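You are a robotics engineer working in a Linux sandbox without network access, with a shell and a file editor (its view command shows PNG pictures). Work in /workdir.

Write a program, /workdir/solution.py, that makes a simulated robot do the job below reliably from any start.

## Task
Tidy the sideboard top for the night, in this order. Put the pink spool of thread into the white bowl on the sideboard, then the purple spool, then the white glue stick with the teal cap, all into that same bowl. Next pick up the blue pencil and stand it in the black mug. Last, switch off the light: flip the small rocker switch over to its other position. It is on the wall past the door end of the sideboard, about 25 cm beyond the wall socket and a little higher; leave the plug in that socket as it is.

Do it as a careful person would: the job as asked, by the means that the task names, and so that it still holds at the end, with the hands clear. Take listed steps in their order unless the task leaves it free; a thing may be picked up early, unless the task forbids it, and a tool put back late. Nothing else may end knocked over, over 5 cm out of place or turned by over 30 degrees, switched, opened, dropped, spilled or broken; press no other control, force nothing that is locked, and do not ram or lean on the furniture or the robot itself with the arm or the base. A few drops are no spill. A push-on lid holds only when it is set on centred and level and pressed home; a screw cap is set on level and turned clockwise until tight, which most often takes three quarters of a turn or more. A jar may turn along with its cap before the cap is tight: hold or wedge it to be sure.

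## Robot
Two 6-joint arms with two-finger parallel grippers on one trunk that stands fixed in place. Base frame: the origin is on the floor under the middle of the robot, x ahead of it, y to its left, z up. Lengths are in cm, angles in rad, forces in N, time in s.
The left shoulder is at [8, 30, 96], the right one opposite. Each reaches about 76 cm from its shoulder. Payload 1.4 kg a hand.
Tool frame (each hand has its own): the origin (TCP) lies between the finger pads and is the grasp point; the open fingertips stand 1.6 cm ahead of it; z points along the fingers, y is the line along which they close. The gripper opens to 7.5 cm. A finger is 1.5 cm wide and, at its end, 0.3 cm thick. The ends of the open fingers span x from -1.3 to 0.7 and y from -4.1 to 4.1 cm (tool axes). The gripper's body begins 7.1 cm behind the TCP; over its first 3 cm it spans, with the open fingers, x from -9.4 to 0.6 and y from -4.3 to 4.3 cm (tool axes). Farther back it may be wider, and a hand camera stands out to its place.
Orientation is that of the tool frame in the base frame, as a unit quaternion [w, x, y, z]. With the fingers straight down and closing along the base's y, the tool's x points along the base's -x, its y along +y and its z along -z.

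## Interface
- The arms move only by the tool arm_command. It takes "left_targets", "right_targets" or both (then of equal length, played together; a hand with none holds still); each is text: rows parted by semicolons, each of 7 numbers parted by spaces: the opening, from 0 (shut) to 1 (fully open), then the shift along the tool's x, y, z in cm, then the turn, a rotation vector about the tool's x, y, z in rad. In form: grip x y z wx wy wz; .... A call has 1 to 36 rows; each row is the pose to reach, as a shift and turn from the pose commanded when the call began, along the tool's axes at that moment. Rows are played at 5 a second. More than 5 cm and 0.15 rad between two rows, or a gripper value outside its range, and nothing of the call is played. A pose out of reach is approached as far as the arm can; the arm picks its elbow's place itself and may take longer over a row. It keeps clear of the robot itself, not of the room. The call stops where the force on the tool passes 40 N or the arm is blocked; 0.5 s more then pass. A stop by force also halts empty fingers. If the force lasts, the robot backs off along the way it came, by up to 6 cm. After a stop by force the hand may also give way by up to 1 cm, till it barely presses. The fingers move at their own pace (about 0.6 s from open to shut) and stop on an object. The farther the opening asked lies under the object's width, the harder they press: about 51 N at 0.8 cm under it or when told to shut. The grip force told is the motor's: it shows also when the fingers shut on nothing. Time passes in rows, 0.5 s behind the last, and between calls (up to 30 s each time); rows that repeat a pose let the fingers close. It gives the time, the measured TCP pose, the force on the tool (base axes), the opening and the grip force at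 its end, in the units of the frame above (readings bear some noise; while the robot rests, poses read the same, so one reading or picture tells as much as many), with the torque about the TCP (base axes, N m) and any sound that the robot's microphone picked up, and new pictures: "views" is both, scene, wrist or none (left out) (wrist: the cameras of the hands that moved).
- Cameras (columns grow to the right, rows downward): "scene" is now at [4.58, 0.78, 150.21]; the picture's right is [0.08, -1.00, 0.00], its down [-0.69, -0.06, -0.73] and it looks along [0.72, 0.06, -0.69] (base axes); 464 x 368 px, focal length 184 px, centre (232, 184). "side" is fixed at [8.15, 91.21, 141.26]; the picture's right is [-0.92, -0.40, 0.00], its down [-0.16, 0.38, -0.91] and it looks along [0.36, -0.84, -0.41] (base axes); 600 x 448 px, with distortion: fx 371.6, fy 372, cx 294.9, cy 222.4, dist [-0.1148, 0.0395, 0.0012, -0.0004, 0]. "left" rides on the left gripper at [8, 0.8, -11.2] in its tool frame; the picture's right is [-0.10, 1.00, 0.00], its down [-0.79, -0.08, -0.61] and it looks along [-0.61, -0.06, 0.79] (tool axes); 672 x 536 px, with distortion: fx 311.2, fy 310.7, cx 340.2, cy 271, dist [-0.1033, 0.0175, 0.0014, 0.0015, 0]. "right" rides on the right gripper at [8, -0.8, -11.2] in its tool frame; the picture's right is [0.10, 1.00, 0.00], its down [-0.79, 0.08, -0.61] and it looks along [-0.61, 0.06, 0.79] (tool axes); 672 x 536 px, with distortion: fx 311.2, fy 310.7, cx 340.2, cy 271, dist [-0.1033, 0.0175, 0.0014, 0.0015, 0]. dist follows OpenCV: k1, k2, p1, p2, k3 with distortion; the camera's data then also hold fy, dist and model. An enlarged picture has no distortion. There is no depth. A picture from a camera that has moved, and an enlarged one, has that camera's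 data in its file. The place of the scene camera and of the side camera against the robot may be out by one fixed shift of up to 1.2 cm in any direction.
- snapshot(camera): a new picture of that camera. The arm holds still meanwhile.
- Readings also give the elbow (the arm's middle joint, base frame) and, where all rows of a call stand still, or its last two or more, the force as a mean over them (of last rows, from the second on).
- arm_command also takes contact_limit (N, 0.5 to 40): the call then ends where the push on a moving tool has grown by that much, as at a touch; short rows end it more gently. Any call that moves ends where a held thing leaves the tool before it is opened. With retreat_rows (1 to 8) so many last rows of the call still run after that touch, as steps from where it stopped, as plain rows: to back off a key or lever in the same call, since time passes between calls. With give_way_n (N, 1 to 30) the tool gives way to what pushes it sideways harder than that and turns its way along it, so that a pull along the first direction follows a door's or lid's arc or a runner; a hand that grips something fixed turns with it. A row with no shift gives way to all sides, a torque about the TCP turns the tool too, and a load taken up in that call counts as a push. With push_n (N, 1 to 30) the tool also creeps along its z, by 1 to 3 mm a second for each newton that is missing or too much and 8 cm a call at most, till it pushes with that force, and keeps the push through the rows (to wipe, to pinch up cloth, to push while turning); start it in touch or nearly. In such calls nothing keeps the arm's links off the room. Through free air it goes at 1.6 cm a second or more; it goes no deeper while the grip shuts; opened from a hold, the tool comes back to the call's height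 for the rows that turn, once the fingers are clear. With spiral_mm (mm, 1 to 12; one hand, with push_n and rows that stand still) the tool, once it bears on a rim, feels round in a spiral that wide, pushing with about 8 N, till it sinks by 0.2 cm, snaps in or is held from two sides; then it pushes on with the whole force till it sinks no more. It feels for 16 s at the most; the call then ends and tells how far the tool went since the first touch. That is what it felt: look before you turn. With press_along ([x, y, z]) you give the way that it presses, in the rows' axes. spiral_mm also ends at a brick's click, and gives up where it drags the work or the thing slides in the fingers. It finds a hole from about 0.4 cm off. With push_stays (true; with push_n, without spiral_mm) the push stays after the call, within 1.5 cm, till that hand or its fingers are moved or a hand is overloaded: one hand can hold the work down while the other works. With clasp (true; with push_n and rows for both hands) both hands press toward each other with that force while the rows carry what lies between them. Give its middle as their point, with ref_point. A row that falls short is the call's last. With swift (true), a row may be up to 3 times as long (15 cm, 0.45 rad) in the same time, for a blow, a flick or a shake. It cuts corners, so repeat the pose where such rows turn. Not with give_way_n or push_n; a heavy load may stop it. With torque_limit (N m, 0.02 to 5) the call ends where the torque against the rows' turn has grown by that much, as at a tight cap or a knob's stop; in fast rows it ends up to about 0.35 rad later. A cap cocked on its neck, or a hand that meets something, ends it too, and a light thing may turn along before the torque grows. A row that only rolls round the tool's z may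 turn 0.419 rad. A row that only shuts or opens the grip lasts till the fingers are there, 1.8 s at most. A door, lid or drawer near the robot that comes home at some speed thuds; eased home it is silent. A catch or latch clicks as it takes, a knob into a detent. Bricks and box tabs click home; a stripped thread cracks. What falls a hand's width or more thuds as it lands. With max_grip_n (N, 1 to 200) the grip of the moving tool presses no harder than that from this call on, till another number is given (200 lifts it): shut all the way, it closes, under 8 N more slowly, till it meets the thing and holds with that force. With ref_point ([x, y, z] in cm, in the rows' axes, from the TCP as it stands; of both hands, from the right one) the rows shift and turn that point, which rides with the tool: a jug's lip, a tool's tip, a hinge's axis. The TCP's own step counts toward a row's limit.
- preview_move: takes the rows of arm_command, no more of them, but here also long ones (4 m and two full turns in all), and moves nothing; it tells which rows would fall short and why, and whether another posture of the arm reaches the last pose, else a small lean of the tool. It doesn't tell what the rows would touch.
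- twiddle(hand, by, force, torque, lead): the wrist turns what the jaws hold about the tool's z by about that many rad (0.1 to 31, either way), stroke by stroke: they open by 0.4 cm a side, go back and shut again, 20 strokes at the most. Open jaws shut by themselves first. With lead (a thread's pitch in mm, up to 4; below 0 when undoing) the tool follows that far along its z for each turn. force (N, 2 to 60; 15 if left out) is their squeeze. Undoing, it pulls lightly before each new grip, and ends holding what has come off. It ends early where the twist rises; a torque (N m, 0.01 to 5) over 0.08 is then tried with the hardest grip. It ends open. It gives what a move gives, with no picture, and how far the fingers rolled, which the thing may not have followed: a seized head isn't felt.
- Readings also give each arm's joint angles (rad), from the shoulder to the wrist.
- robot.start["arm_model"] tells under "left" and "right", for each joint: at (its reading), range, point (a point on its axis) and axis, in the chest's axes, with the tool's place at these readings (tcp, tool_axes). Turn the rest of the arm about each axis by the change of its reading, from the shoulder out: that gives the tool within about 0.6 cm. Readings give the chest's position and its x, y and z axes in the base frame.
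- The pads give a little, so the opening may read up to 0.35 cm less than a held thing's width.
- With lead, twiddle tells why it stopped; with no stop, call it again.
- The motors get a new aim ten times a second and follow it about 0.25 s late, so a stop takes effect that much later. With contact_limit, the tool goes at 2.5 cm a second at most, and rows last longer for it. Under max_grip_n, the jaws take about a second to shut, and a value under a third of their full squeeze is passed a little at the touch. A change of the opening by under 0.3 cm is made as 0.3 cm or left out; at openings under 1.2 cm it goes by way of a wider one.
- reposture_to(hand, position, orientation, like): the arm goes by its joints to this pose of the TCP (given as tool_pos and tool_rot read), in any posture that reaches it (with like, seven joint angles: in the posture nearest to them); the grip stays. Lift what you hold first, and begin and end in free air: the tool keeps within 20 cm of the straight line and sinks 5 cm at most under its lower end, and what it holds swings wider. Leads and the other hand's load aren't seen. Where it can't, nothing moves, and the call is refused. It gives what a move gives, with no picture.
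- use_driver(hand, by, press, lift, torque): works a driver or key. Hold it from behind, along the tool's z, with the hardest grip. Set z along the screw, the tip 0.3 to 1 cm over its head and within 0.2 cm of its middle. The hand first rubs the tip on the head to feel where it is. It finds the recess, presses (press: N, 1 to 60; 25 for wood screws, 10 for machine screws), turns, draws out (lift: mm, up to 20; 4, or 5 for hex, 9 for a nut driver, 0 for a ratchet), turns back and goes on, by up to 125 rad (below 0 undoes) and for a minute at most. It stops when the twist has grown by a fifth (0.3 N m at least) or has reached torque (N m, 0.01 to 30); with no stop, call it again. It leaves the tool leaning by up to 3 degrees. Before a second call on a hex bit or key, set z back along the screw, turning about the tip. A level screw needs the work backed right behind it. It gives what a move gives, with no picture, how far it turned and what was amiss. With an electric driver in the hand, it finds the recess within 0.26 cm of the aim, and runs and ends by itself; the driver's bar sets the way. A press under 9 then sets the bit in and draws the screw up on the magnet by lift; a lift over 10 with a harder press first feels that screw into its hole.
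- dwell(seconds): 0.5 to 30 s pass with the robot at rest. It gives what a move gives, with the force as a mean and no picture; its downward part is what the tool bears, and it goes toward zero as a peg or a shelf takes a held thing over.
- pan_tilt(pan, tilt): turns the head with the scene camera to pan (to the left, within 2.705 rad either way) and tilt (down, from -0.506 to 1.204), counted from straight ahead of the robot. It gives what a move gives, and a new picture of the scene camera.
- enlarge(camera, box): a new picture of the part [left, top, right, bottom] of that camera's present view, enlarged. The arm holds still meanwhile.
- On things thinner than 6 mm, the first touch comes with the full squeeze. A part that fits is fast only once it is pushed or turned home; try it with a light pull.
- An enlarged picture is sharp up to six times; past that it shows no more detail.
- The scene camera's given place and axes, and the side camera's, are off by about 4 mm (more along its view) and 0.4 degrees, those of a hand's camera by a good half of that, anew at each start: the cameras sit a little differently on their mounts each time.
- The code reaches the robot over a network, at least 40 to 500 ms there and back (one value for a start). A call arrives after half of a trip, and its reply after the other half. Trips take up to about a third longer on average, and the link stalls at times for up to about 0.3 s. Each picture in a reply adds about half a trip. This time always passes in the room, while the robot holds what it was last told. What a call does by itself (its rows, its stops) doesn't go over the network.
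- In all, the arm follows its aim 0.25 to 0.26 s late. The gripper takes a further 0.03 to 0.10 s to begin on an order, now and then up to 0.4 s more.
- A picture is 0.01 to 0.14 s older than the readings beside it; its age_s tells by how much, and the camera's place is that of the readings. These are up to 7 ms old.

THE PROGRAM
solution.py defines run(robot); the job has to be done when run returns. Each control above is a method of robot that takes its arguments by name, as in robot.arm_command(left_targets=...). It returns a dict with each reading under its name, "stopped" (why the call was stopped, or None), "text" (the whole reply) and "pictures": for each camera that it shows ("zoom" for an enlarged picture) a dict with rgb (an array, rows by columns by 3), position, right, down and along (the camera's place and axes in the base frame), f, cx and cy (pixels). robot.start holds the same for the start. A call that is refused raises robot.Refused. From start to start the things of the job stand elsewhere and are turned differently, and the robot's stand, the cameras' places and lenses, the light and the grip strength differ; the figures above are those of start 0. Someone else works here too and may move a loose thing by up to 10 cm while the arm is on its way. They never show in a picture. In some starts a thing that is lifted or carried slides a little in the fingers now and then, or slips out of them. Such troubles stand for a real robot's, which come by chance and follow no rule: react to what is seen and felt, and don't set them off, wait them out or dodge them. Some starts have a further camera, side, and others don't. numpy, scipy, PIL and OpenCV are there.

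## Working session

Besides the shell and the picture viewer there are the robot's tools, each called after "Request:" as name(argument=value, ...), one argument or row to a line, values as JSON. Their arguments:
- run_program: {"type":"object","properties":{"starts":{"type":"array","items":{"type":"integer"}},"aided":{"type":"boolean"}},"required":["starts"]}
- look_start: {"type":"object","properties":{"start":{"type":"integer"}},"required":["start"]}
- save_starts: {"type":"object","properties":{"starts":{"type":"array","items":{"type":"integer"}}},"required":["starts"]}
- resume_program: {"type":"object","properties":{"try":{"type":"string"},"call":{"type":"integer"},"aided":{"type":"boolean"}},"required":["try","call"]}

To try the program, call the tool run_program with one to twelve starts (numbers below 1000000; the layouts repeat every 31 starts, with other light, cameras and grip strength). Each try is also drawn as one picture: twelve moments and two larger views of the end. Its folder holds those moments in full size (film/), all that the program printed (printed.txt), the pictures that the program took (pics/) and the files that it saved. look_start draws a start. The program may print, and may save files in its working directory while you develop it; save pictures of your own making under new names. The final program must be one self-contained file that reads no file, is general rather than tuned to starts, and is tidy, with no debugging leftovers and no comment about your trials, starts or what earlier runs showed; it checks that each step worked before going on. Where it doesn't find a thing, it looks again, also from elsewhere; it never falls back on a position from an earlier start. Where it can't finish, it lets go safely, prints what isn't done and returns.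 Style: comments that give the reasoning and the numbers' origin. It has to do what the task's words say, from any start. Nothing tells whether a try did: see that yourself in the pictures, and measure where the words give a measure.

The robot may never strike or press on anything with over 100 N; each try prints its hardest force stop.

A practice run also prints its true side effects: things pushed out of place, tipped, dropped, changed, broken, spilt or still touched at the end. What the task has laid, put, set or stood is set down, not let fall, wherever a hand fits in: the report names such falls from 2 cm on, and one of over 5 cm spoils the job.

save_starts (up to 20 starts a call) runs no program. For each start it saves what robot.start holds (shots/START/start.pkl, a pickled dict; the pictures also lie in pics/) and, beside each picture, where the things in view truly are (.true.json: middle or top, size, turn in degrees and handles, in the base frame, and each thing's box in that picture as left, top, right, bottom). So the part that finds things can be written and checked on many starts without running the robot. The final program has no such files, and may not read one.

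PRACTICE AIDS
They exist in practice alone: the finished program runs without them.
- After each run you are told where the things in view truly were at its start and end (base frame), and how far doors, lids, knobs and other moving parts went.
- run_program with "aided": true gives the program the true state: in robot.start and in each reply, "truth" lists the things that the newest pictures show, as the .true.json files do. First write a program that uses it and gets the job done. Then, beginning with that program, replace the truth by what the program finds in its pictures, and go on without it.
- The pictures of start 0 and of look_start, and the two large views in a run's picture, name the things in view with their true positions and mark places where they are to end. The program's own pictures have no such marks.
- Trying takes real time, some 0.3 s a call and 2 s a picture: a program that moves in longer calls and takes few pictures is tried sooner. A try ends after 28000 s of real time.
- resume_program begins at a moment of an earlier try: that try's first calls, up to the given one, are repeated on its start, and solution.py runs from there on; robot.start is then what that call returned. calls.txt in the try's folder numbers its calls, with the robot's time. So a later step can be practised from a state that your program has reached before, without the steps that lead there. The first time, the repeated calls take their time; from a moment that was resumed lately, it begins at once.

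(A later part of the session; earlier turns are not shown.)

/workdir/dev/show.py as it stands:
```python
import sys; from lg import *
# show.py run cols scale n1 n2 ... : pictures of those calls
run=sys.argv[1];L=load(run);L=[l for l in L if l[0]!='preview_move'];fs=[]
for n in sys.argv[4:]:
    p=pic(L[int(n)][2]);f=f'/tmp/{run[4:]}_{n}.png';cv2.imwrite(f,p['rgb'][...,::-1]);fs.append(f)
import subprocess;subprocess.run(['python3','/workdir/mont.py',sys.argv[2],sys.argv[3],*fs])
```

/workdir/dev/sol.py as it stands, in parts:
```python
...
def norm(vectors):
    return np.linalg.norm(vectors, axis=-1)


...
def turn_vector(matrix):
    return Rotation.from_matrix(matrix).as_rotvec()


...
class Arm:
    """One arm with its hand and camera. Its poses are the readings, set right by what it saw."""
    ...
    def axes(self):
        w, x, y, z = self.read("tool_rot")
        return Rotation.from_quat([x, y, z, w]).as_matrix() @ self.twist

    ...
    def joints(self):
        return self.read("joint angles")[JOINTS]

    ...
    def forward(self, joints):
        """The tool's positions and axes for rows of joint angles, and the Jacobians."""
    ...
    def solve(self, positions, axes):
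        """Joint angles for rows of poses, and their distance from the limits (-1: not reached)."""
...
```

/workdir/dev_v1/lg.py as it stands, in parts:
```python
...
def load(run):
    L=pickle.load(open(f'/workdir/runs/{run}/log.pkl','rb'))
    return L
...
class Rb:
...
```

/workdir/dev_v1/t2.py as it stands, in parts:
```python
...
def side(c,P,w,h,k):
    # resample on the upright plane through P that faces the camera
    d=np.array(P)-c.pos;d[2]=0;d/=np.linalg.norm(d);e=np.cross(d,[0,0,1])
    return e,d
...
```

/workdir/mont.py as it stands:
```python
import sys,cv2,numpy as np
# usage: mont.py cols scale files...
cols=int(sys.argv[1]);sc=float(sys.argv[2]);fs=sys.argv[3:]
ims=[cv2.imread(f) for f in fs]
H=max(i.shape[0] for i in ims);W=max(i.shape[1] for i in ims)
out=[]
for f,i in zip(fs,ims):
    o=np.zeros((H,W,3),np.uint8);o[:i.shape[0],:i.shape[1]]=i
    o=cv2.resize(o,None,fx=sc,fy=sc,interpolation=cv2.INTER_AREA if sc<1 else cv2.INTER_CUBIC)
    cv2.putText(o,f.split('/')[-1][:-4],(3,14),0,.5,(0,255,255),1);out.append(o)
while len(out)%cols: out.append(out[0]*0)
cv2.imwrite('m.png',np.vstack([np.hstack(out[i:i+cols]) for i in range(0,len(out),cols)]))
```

View /workdir/m.png

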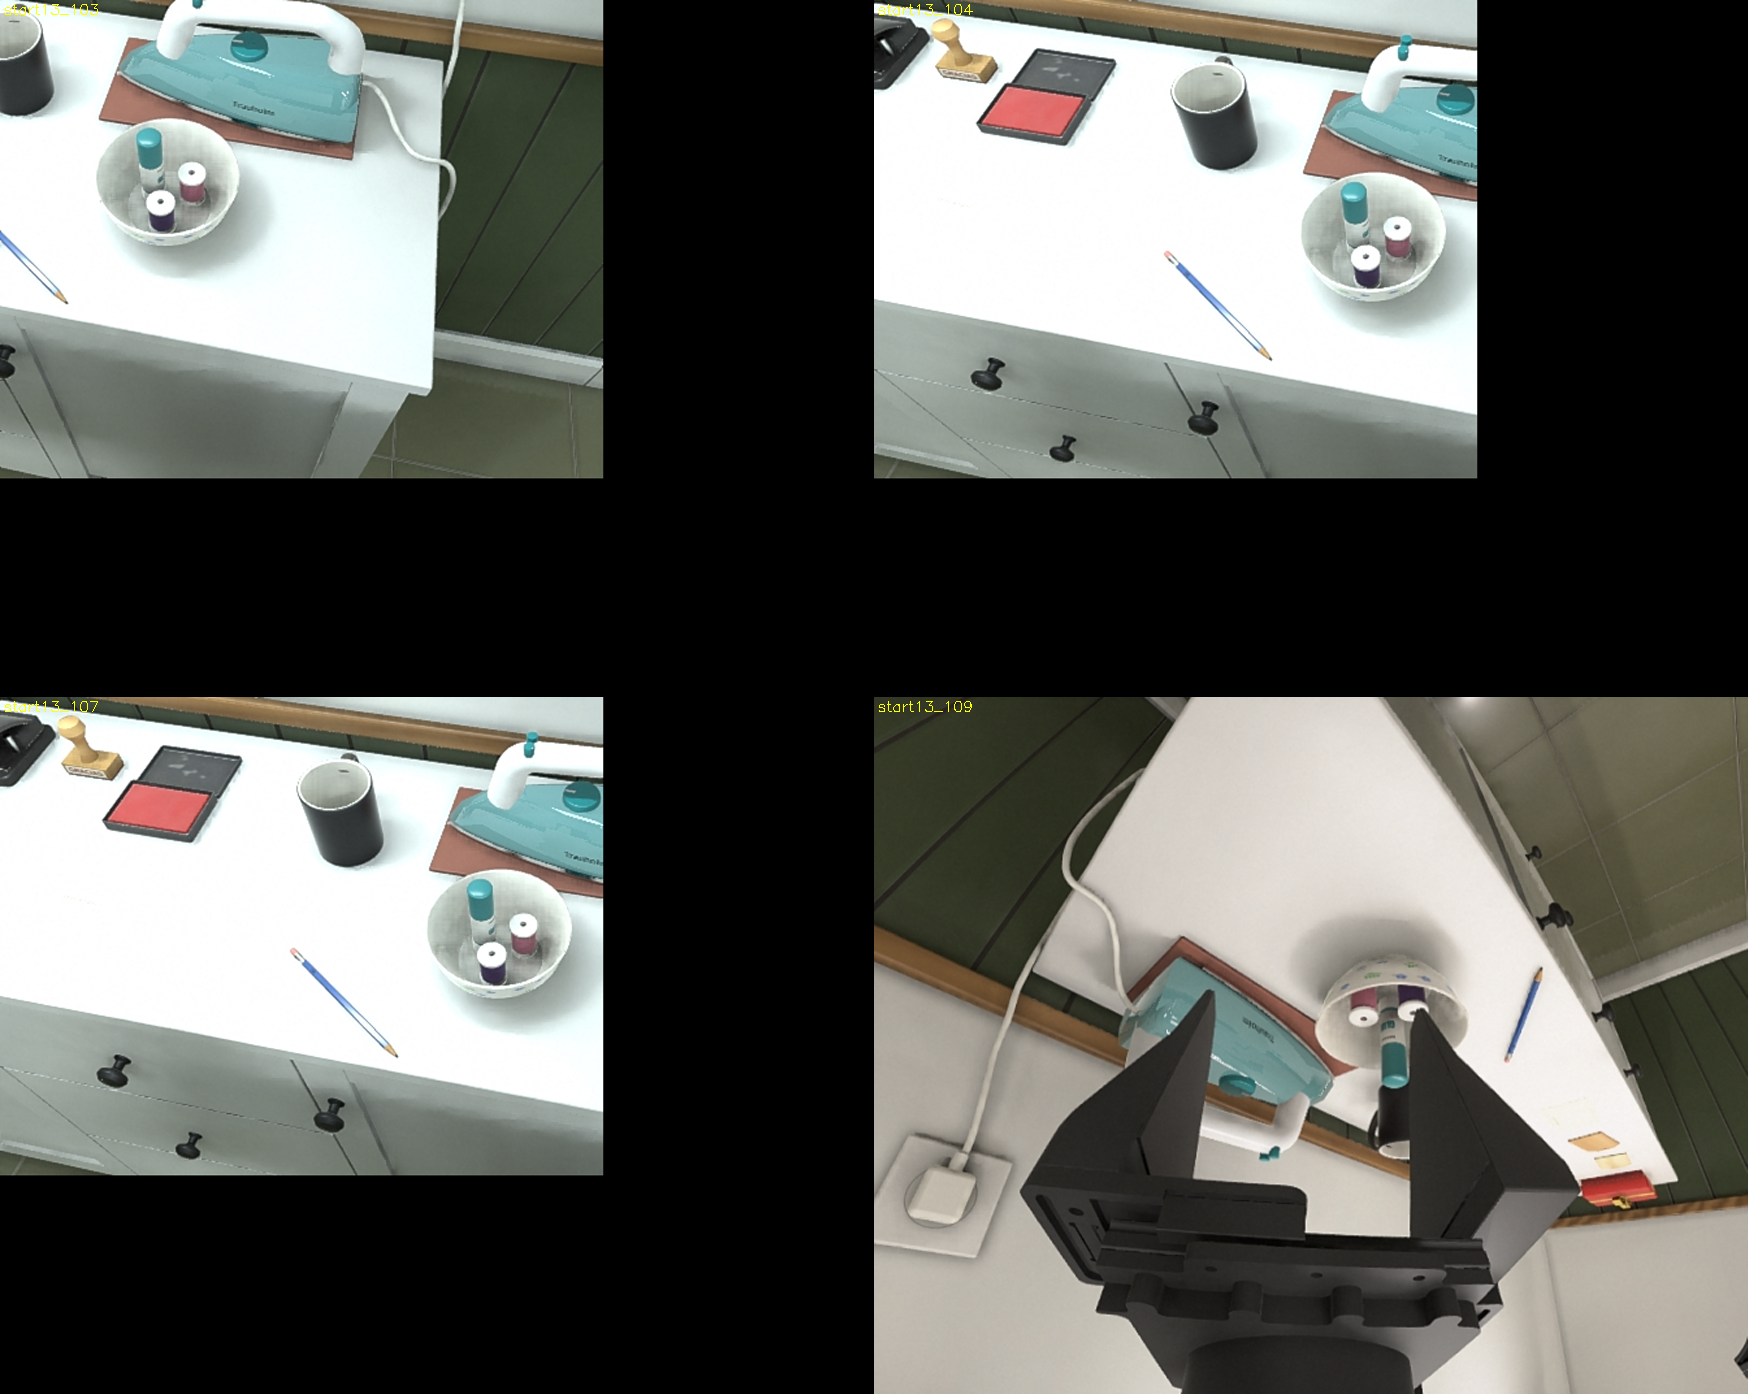

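```bash
cd /workdir; grep 'look twist\|register' runs/011_start14/trace.txt | cut -c1-110 | head -40;  python3 dev/show.py 011_start14 2 1 46 56 58 60
```

```text
[  2 t=   2.4] look twist=[ 0.98  7.48 -1.15] yt(0, -6) (0.1s)
[  5 t=   8.2] look twist=[-0.89 -0.89  3.32] yt(-3, 0) (0.1s)
[ 14 t=  19.7] look twist=[ 1.04  8.39 -0.69] yt(-22, 29) (0.1s)
[ 14 t=  19.7] register bowl moved=False offset=[-0.6 -0.3 -2. ] (0.0s)
[ 16 t=  22.6] look twist=[-1.31  8.54  0.31] yt(-30, 20) (0.1s)
[ 17 t=  22.6] register pink spool moved=False offset=[ 0.24  1.39 -1.55] (0.0s)
[ 20 t=  26.3] look twist=[-1.76  8.55  0.17] yt(-30, 20) (0.1s)
[ 26 t=  36.9] look twist=[-2.23  8.02  0.53] yt(-2, 20) (0.1s)
[ 26 t=  36.9] register bowl moved=False offset=[-0.51 -0.17 -1.59] (0.0s)
[ 46 t=  71.8] look twist=[-3.26  7.81  1.78] yt(-11, 30) (0.1s)
[ 47 t=  71.8] register purple spool moved=False offset=[ 0.05  1.08 -2.  ] (0.0s)
[ 50 t=  75.2] look twist=[-3.59  7.58  1.63] yt(-10, 30) (0.1s)
[ 56 t=  85.5] look twist=[-0.22  2.07 -0.63] yt(-61, 36) (0.1s)
[ 56 t=  85.5] register bowl moved=True offset=[-0.05  1.22 -1.56] (0.0s)
[ 58 t=  87.5] look twist=[-0.26  1.67 -0.53] yt(-59, 32) (0.1s)
[ 58 t=  87.5] register bowl moved=True offset=[-0.05  1.22 -4.05] (0.0s)
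[ 60 t=  89.8] look twist=[-0.09  1.95 -0.91] yt(-59, 30) (0.1s)
[ 60 t=  89.8] register bowl moved=False offset=[ 0.77  1.16 -4.9 ] (0.0s)
[ 78 t= 120.9] look twist=[ 0.65  8.5  -1.03] yt(-39, 13) (0.1s)
[ 79 t= 120.9] register glue stick moved=True offset=[ 0.77  1.16 -4.9 ] (0.0s)
[ 82 t= 131.8] look twist=[ 0.12 -0.07  2.96] yt(45, 39) (0.1s)
[ 82 t= 131.8] register bowl moved=False offset=[-0.74 -1.34 -0.13] (0.0s)
[ 84 t= 136.8] look twist=[ 0.22 -0.15  3.56] yt(137, -19) (0.1s)
[ 85 t= 136.8] register glue stick moved=True offset=[-0.74 -1.34 -0.45] (0.0s)
[ 88 t= 147.0] look twist=[-0.46  0.2   3.  ] yt(-82, -19) (0.1s)
[ 89 t= 147.0] register glue stick moved=False offset=[-0.27 -1.1  -0.08] (0.0s)
[ 92 t= 150.7] look twist=[-0.66  0.25  2.83] yt(-83, -21) (0.1s)
[ 99 t= 165.2] look twist=[ 0.16 -0.01  3.03] yt(25, 41) (0.1s)
[ 99 t= 165.2] register bowl moved=False offset=[-0.98 -1.79  0.08] (0.0s)
[101 t= 167.7] look twist=[0.04 0.21 2.88] yt(26, 49) (0.1s)
[101 t= 167.7] register bowl moved=False offset=[-1.02 -1.78 -0.01] (0.0s)
[119 t= 198.3] look twist=[-7.48  0.62 -2.71] yt(91, -11) (0.1s)
[119 t= 198.3] register pencil moved=True offset=[ 0.77  1.16 -4.9 ] (0.0s)
[121 t= 200.8] look twist=[-7.11  1.25 -3.74] yt(92, -21) (0.1s)
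[121 t= 200.8] register pencil moved=False offset=[ 0.82  0.08 -4.9 ] (0.0s)
[124 t= 204.5] look twist=[-7.08  1.82 -3.75] yt(91, -21) (0.1s)
[142 t= 234.0] look twist=[-7.8   1.47  0.56] yt(77, 11) (0.1s)
[142 t= 234.0] register pencil moved=False offset=[-0.49 -0.02 -1.85] (0.0s)
[145 t= 237.5] look twist=[-7.86  0.83  0.63] yt(81, 11) (0.1s)
[156 t= 255.4] look twist=[-1.42  7.87 -1.09] yt(30, 24) (0.1s)
```

View /workdir/m.png

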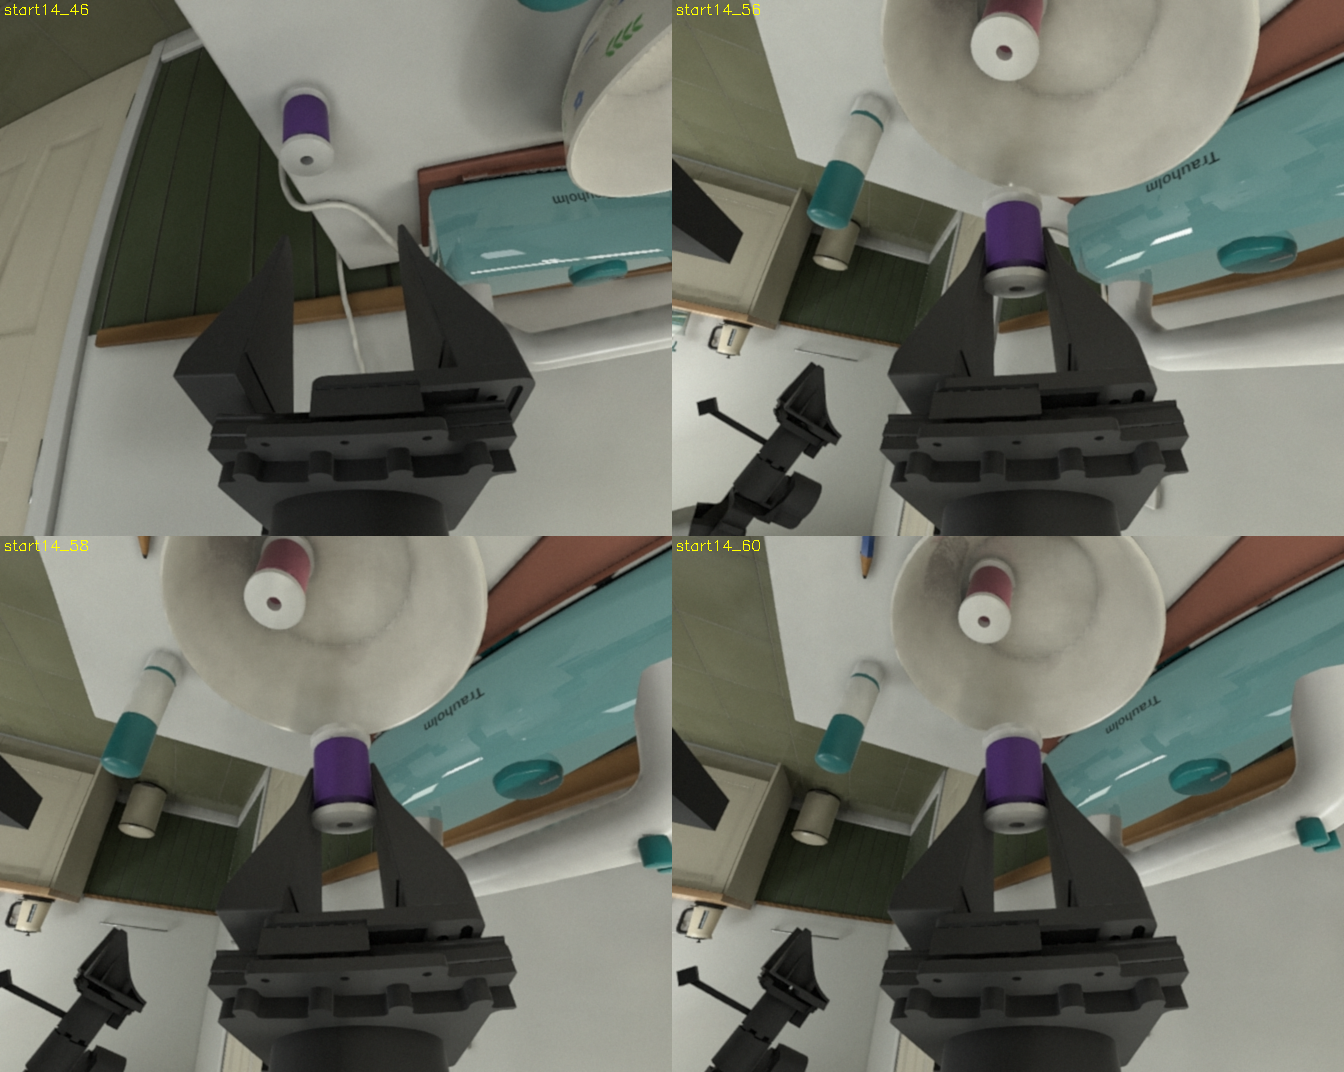

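```bash
cd /workdir/dev; cat lg.py; cat > t13.py <<'EOF'
# collect joints, twist, offset per look
from lg import *
import re,glob,os,sol
from sol import *
out={}
for d in sorted(glob.glob('/workdir/runs/009_*')+glob.glob('/workdir/runs/01[01]_*')):
    run=os.path.basename(d);L=[l for l in load(run) if l[0]!='preview_move'];rows=[]
    for line in open(d+'/trace.txt'):
        m=re.match(r'\[ *(\d+).*look twist=\[(.*?)\]',line)
        if m:
            n=int(m[1]);side=L[n][1]['camera'];k=max(i for i in range(n+1) if f'{side}_joint angles' in L[i][2])
            rows.append(dict(n=n,side=side,tw=np.radians(np.array(m[2].split(),float)),r={q:v for q,v in L[k][2].items() if q.startswith(side)},off=None))
        m=re.match(r'\[ *(\d+).*register (.*) moved=False offset=\[(.*?)\]',line)
        if m: rows[-1]['off']=np.array(m[3].split(),float);rows[-1]['what']=m[2]
    out[run]=({k:v for k,v in L[0][2].items() if k not in('pictures','truth')},rows)
pickle.dump(out,open('/tmp/looks.pkl','wb'))
EOF
python3 t13.py; cat > t14.py <<'EOF'
import pickle,sys
from sol import *
np.set_printoptions(precision=1,suppress=True,linewidth=200)
class R: pass
for run,(start,rows) in pickle.load(open('/tmp/looks.pkl','rb')).items():
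  for side in('left','right'):
    rs=[r for r in rows if r['side']==side]
    if len(rs)<8: continue
    rb=R();rb.start=start;a=Arm(rb,side);A=[];b=[]
    for r in rs:
        a.reading=r['r'];p,ax,J=a.forward(a.joints[None]);A.append(np.hstack([ax[0].T@J[0,:,3:].T/20]));b.append(r['tw'])
    A=np.array(A);b=np.degrees(b);w=np.ones(len(b))
    for _ in range(10):
        M=(A*w[:,None,None]).reshape(-1,6);x=np.linalg.solve(M.T@M+np.eye(6)*.02,M.T@(b*w[:,None]).ravel());res=norm(b-A@x);w=1/np.sqrt(1+res**2)
    print(run[2:],side[0],len(rs),x,'res med %.2f 90%% %.2f max %.2f'%(np.median(res),np.percentile(res,90),res.max()),[r['n'] for r,e in zip(rs,res) if e>2])
EOF
python3 t14.py
```

```text
import pickle,sys,numpy as np,cv2
sys.path.insert(0,'/workdir/dev')
np.set_printoptions(precision=2,suppress=True,linewidth=200)
def load(run):
    L=pickle.load(open(f'/workdir/runs/{run}/log.pkl','rb'))
    return L
def pic(rep,cam=None):
    p=dict(rep['pictures'][cam] if cam else list(rep['pictures'].values())[0]);p['rgb']=cv2.imdecode(p['rgb'],1);return p
KEY={'glue stick':'glue stick','pencil':'pencil','mug':'mug','finished blue flower bowl':'bowl','light switch rocker':'switch'}
def truths(L):
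    """per log entry: name -> truth dict"""
    cur={};out=[]
    for n,k,r in L:
        T=r.get('truth') or []
        T=T['things'] if isinstance(T,dict) else T
        cur=dict(cur);sp=[t for t in T if t['name']=='thread spool']
        for t in T:
            if t['name'] in KEY:
                t=dict(t)
                if t['name']=='mug': c=np.array(t['centre']);t['centre']=c-(np.array(t['handles'][0])-c)*[.35,.35,0]
                cur[KEY[t['name']]]=t
        if len(sp)==2: cur['pink spool'],cur['purple spool']=sp
        elif len(sp)==1 and 'pink spool' in cur:
            cur[min(('pink spool','purple spool'),key=lambda k:np.linalg.norm(np.array(cur[k]['centre'])-sp[0]['centre']))]=sp[0]
        out.append(cur)
    return out
class Rb:
    def __init__(s,start): s.start=start
9_start1 l 20 [ 1.3 -0.  -0.  -0.   1.2  4.2] res med 0.36 90% 0.70 max 0.85 []
9_start10 l 13 [ 0.3 -1.6 -1.6 -1.6  1.1  2.5] res med 0.24 90% 1.06 max 1.43 []
9_start10 r 8 [ 0.2 -0.7 -0.7 -0.7 -0.5  3.1] res med 0.26 90% 1.71 max 3.60 [28]
9_start2 l 13 [-0.2  0.7  0.7  0.7  1.2 -2.6] res med 0.47 90% 0.70 max 1.00 []
9_start2 r 8 [-0.  -1.5 -1.5 -1.5 -0.8  2.2] res med 0.64 90% 1.77 max 3.41 [28]
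9_start7 l 12 [-0.2  0.2  0.2  0.2 -0.8  1. ] res med 0.42 90% 0.57 max 0.60 []
9_start7 r 8 [ 0.6 -0.6 -0.6 -0.6  1.7  3.7] res med 0.37 90% 0.53 max 0.66 []
9_start8 l 12 [ 0.5  1.   1.   1.   1.2 -2.3] res med 0.41 90% 0.60 max 1.08 []
9_start9 l 13 [-0.2  0.7  0.7  0.7 -0.6 -2.6] res med 0.32 90% 0.48 max 0.52 []
0_start10 l 14 [ 0.3 -1.6 -1.6 -1.6  1.   2.5] res med 0.25 90% 0.42 max 0.54 []
0_start10 r 8 [ 0.2 -0.7 -0.7 -0.7 -0.4  3.1] res med 0.32 90% 0.51 max 0.75 []
0_start11 l 16 [-1.  -0.7 -0.7 -0.7 -0.   1.2] res med 0.48 90% 0.89 max 1.31 []
0_start12 l 15 [ 0.1  1.5  1.5  1.5 -0.2  0.7] res med 0.40 90% 0.71 max 0.85 []
0_start13 l 19 [0.9 0.1 0.1 0.1 2.6 2. ] res med 0.37 90% 0.81 max 1.44 []
0_start2 l 12 [-0.4  0.7  0.7  0.7  1.1 -2.7] res med 0.46 90% 0.67 max 1.01 []
0_start2 r 8 [ 0.1 -1.4 -1.4 -1.4 -0.6  2.2] res med 0.48 90% 1.04 max 1.46 []
0_start9 l 20 [-0.2  0.7  0.7  0.7 -0.5 -2.5] res med 0.30 90% 0.55 max 0.79 []
1_start14 l 20 [-0.4  2.7  2.7  2.7 -0.9  0.6] res med 0.48 90% 7.03 max 7.45 [56, 58, 60, 162]
1_start14 r 9 [-0.4 -0.1 -0.1 -0.1 -0.3  2.7] res med 0.32 90% 0.56 max 0.86 []
1_start15 l 15 [ 0.4 -0.1 -0.1 -0.1  1.   5.8] res med 0.26 90% 0.69 max 0.71 []
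1_start16 l 12 [-0.4 -0.2 -0.2 -0.2  0.4  0.2] res med 0.50 90% 0.96 max 1.00 []
1_start16 r 8 [ 0.5  0.6  0.6  0.6 -0.2 -1.8] res med 0.34 90% 0.57 max 0.99 []
1_start17 l 12 [ 0.5 -0.1 -0.1 -0.1  1.7 -2.1] res med 0.52 90% 0.75 max 0.84 []
1_start18 l 13 [ 0.2  1.5  1.5  1.5 -0.5 -1. ] res med 0.53 90% 3.32 max 3.68 [16, 19, 22]
1_start18 r 10 [ 0.5  1.8  1.8  1.8  1.6 -2.3] res med 0.46 90% 0.70 max 1.31 []
1_start19 l 13 [ 0.2  1.1  1.1  1.1  0.8 -1.1] res med 0.27 90% 0.44 max 0.61 []
1_start19 r 8 [ 0.2 -0.2 -0.2 -0.2  1.  -0.4] res med 0.29 90% 0.55 max 0.69 []
1_start20 l 15 [-0.3  0.5  0.5  0.5 -1.8  0.8] res med 0.26 90% 0.45 max 0.83 []
1_start9 l 15 [-0.5  0.7  0.7  0.7 -0.7 -2.8] res med 0.35 90% 0.52 max 0.64 []
```

```bash
cd /workdir/dev; (python3 replay.py $(cd ../runs; ls -d 010_* 009_*) > /tmp/r1.txt 2>&1 &  python3 replay.py $(cd ../runs; ls -d 011_*) > /tmp/r2.txt 2>&1; wait); cat /tmp/r1.txt /tmp/r2.txt | tail; cat > t15.py <<'EOF'
# true hand offset (from camera measurements against truth) vs the joint-offset model
from replay import *
import re,glob
from sol import *
np.set_printoptions(precision=1,suppress=True,linewidth=200)
D=pickle.load(open('/tmp/looks.pkl','rb'));data=[];fk=[]
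for run,(start,rows) in D.items():
    st=pickle.load(open(f'/workdir/runs/{run}/states.pkl','rb'));err={}
    for line in open(f'/workdir/runs/{run}/trace.txt'):
        m=re.match(r'\[ *(\d+).*?\] (measure|size_up) (bowl|mug|pink spool|purple spool|glue stick): \[.*?err\[(.*?)\]',line)
        if m: err[int(m[1])-(m[2]=='size_up')]=np.array(m[4].split(),float)
    for side in('left','right'):
        a=Arm(Rb(start),side);S=[]
        for r in rows:
            if r['side']!=side or r['n'] not in st: continue
            a.reading=r['r'];p,ax,J=a.forward(a.joints[None]);fk.append([*(p[0]-a.position),np.degrees(norm(turn_vector(ax[0]@a.axes.T)))])
            S.append((r['n'],J[0,:,:3].T,J[0,:,3:].T/20,ax[0]@r['tw'],st[r['n']]['arms'][side]['offset']-err[r['n']] if r['n'] in err else None))
        data.append((run,side,S))
pickle.dump(data,open('/tmp/d15.pkl','wb'))
np.set_printoptions(precision=2);print('fk',np.std(fk,0),np.abs(fk).max(0))
np.set_printoptions(precision=1);X=[]
for run,side,S in data:
    P=[s for s in S if s[4] is not None]
    if len(P)<4: continue
    A=np.vstack([s[2]/np.radians(.4) for s in S]+[s[1]/.3 for s in P]);b=np.hstack([s[3]/np.radians(.4) for s in S]+[s[4]/.3 for s in P]);w=np.ones(len(b))
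    for _ in range(10):
        x=np.linalg.solve((A.T*w)@A+np.eye(6)/np.radians(4)**2,(A.T*w)@b);w=1/(1+((b-A@x)/1.5)**2)
    res=np.array([s[4]-s[1]@x for s in P]);X.append(np.degrees(x));O=np.array([s[4] for s in P])
    print(run[2:],side[0],len(P),np.degrees(x),'offset',np.median(O,0),'spread %.2f'%np.median(norm(O-np.median(O,0))),'res %.2f max %.1f'%(np.median(norm(res)),norm(res).max()))
print(np.sqrt(np.mean(np.array(X)**2,0)),np.mean(X,0))
EOF
python3 t15.py
```

```text
fk [0.03 0.03 0.04 0.04] [0.07 0.09 0.1  0.26]
9_start1 l 12 [ 0.1 -0.1  0.  -0.1  0.8  3. ] offset [0.1 0.  0.1] spread 0.34 res 0.30 max 12.3
9_start10 l 7 [ 0.8 -3.7  5.2 -6.3  1.2  2.9] offset [-0.7 -0.6  1. ] spread 0.59 res 1.03 max 1.5
9_start10 r 4 [-0.1 -2.7  3.7 -3.  -0.7  3. ] offset [-0.4 -0.1  0.7] spread 0.22 res 0.21 max 1.4
9_start2 l 7 [ 0.2  1.3 -2.3  3.   1.4 -2.2] offset [ 0.1  0.2 -0.2] spread 0.30 res 0.36 max 0.8
9_start2 r 4 [ 0.3 -4.2  6.6 -6.6 -0.7  2.3] offset [-0.6  0.5  1. ] spread 0.48 res 0.42 max 0.9
9_start7 l 6 [-0.3 -0.6  1.6 -0.2 -0.9  0.9] offset [-0.5  0.4 -0.4] spread 0.24 res 0.21 max 0.6
9_start8 l 6 [-0.   2.4 -3.4  3.9  1.  -2.8] offset [ 0.3  0.6 -0.1] spread 0.43 res 0.52 max 0.8
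9_start9 l 9 [-0.6  1.7 -2.1  2.6 -0.8 -3. ] offset [ 0.2  0.4 -0.5] spread 0.32 res 0.37 max 0.5
0_start10 l 6 [ 0.7 -3.   4.2 -6.   1.2  2.8] offset [-0.6 -0.9  1. ] spread 0.51 res 1.30 max 1.8
0_start10 r 4 [-0.1 -2.7  3.9 -3.2 -0.6  3. ] offset [-0.5 -0.   0.8] spread 0.29 res 0.23 max 0.7
0_start11 l 9 [ 0.1 -2.5  2.8 -2.5  0.4  2.2] offset [-0.4 -0.   0.5] spread 0.31 res 0.41 max 0.9
0_start12 l 7 [-1.3  3.5 -3.6  4.6 -0.6 -0.6] offset [ 0.2  1.  -0.8] spread 0.28 res 0.34 max 2.1
0_start13 l 11 [ 0.9  0.3 -0.4  0.3  2.6  2. ] offset [-0.1 -0.2 -0.2] spread 0.27 res 0.27 max 0.9
0_start2 l 6 [ 0.1  1.5 -2.6  3.   1.3 -2.3] offset [ 0.1  0.3 -0.2] spread 0.34 res 0.39 max 0.7
0_start2 r 4 [ 0.3 -4.3  6.6 -6.6 -0.6  2.2] offset [-0.7  0.5  1.1] spread 0.37 res 0.40 max 0.6
0_start9 l 9 [-0.4  1.9 -2.7  3.  -0.7 -2.8] offset [ 0.3  0.4 -0.4] spread 0.49 res 0.48 max 0.6
1_start14 l 10 [-0.8  5.7 -7.   9.4 -1.1  0.2] offset [ 0.1  1.  -1.9] spread 2.10 res 1.85 max 4.1
1_start14 r 5 [-0.1 -0.9  1.8 -1.2 -0.2  3. ] offset [-0.4  0.  -0.1] spread 0.46 res 0.46 max 0.5
1_start15 l 8 [ 0.4 -1.3  1.6 -0.6  1.   5.9] offset [-0.6 -0.2  0.2] spread 0.30 res 0.27 max 0.5
1_start16 l 6 [-0.1 -1.9  2.1 -0.7  0.5  0.5] offset [-0.5  0.4  0.2] spread 0.27 res 0.22 max 0.6
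1_start16 r 4 [-0.5  1.2 -0.7  1.4 -0.9 -2.4] offset [ 0.4 -0.5 -0.9] spread 0.29 res 0.35 max 0.5
1_start17 l 6 [ 0.8 -0.5  1.3 -1.   1.8 -1.8] offset [-0.2 -0.  -0.2] spread 0.28 res 0.30 max 0.5
1_start18 l 7 [-0.9  2.8 -3.1  4.8 -0.9 -2. ] offset [ 0.  1. -1.] spread 1.02 res 0.77 max 1.8
1_start18 r 5 [-1.1  3.4 -4.   5.9  0.7 -3.4] offset [ 0.6 -1.7 -1.6] spread 0.33 res 0.57 max 0.6
1_start19 l 5 [-0.3  2.9 -4.   4.4  0.6 -1.6] offset [ 0.2  0.7 -0.6] spread 0.18 res 0.38 max 0.8
1_start19 r 4 [ 0.8 -2.   3.7 -2.2  1.3 -0.1] offset [-1.   0.2  0. ] spread 0.23 res 0.31 max 0.8
1_start20 l 8 [-1.2  0.3 -0.6  1.6 -2.1 -0.1] offset [-0.1  0.6 -0.1] spread 0.34 res 0.31 max 0.6
1_start9 l 8 [-0.7  1.9 -2.6  3.  -0.8 -3. ] offset [ 0.3  0.6 -0.5] spread 0.32 res 0.32 max 1.1
[0.6 2.6 3.5 4.  1.1 2.5] [-0.1  0.   0.2  0.4  0.2  0.2]
```

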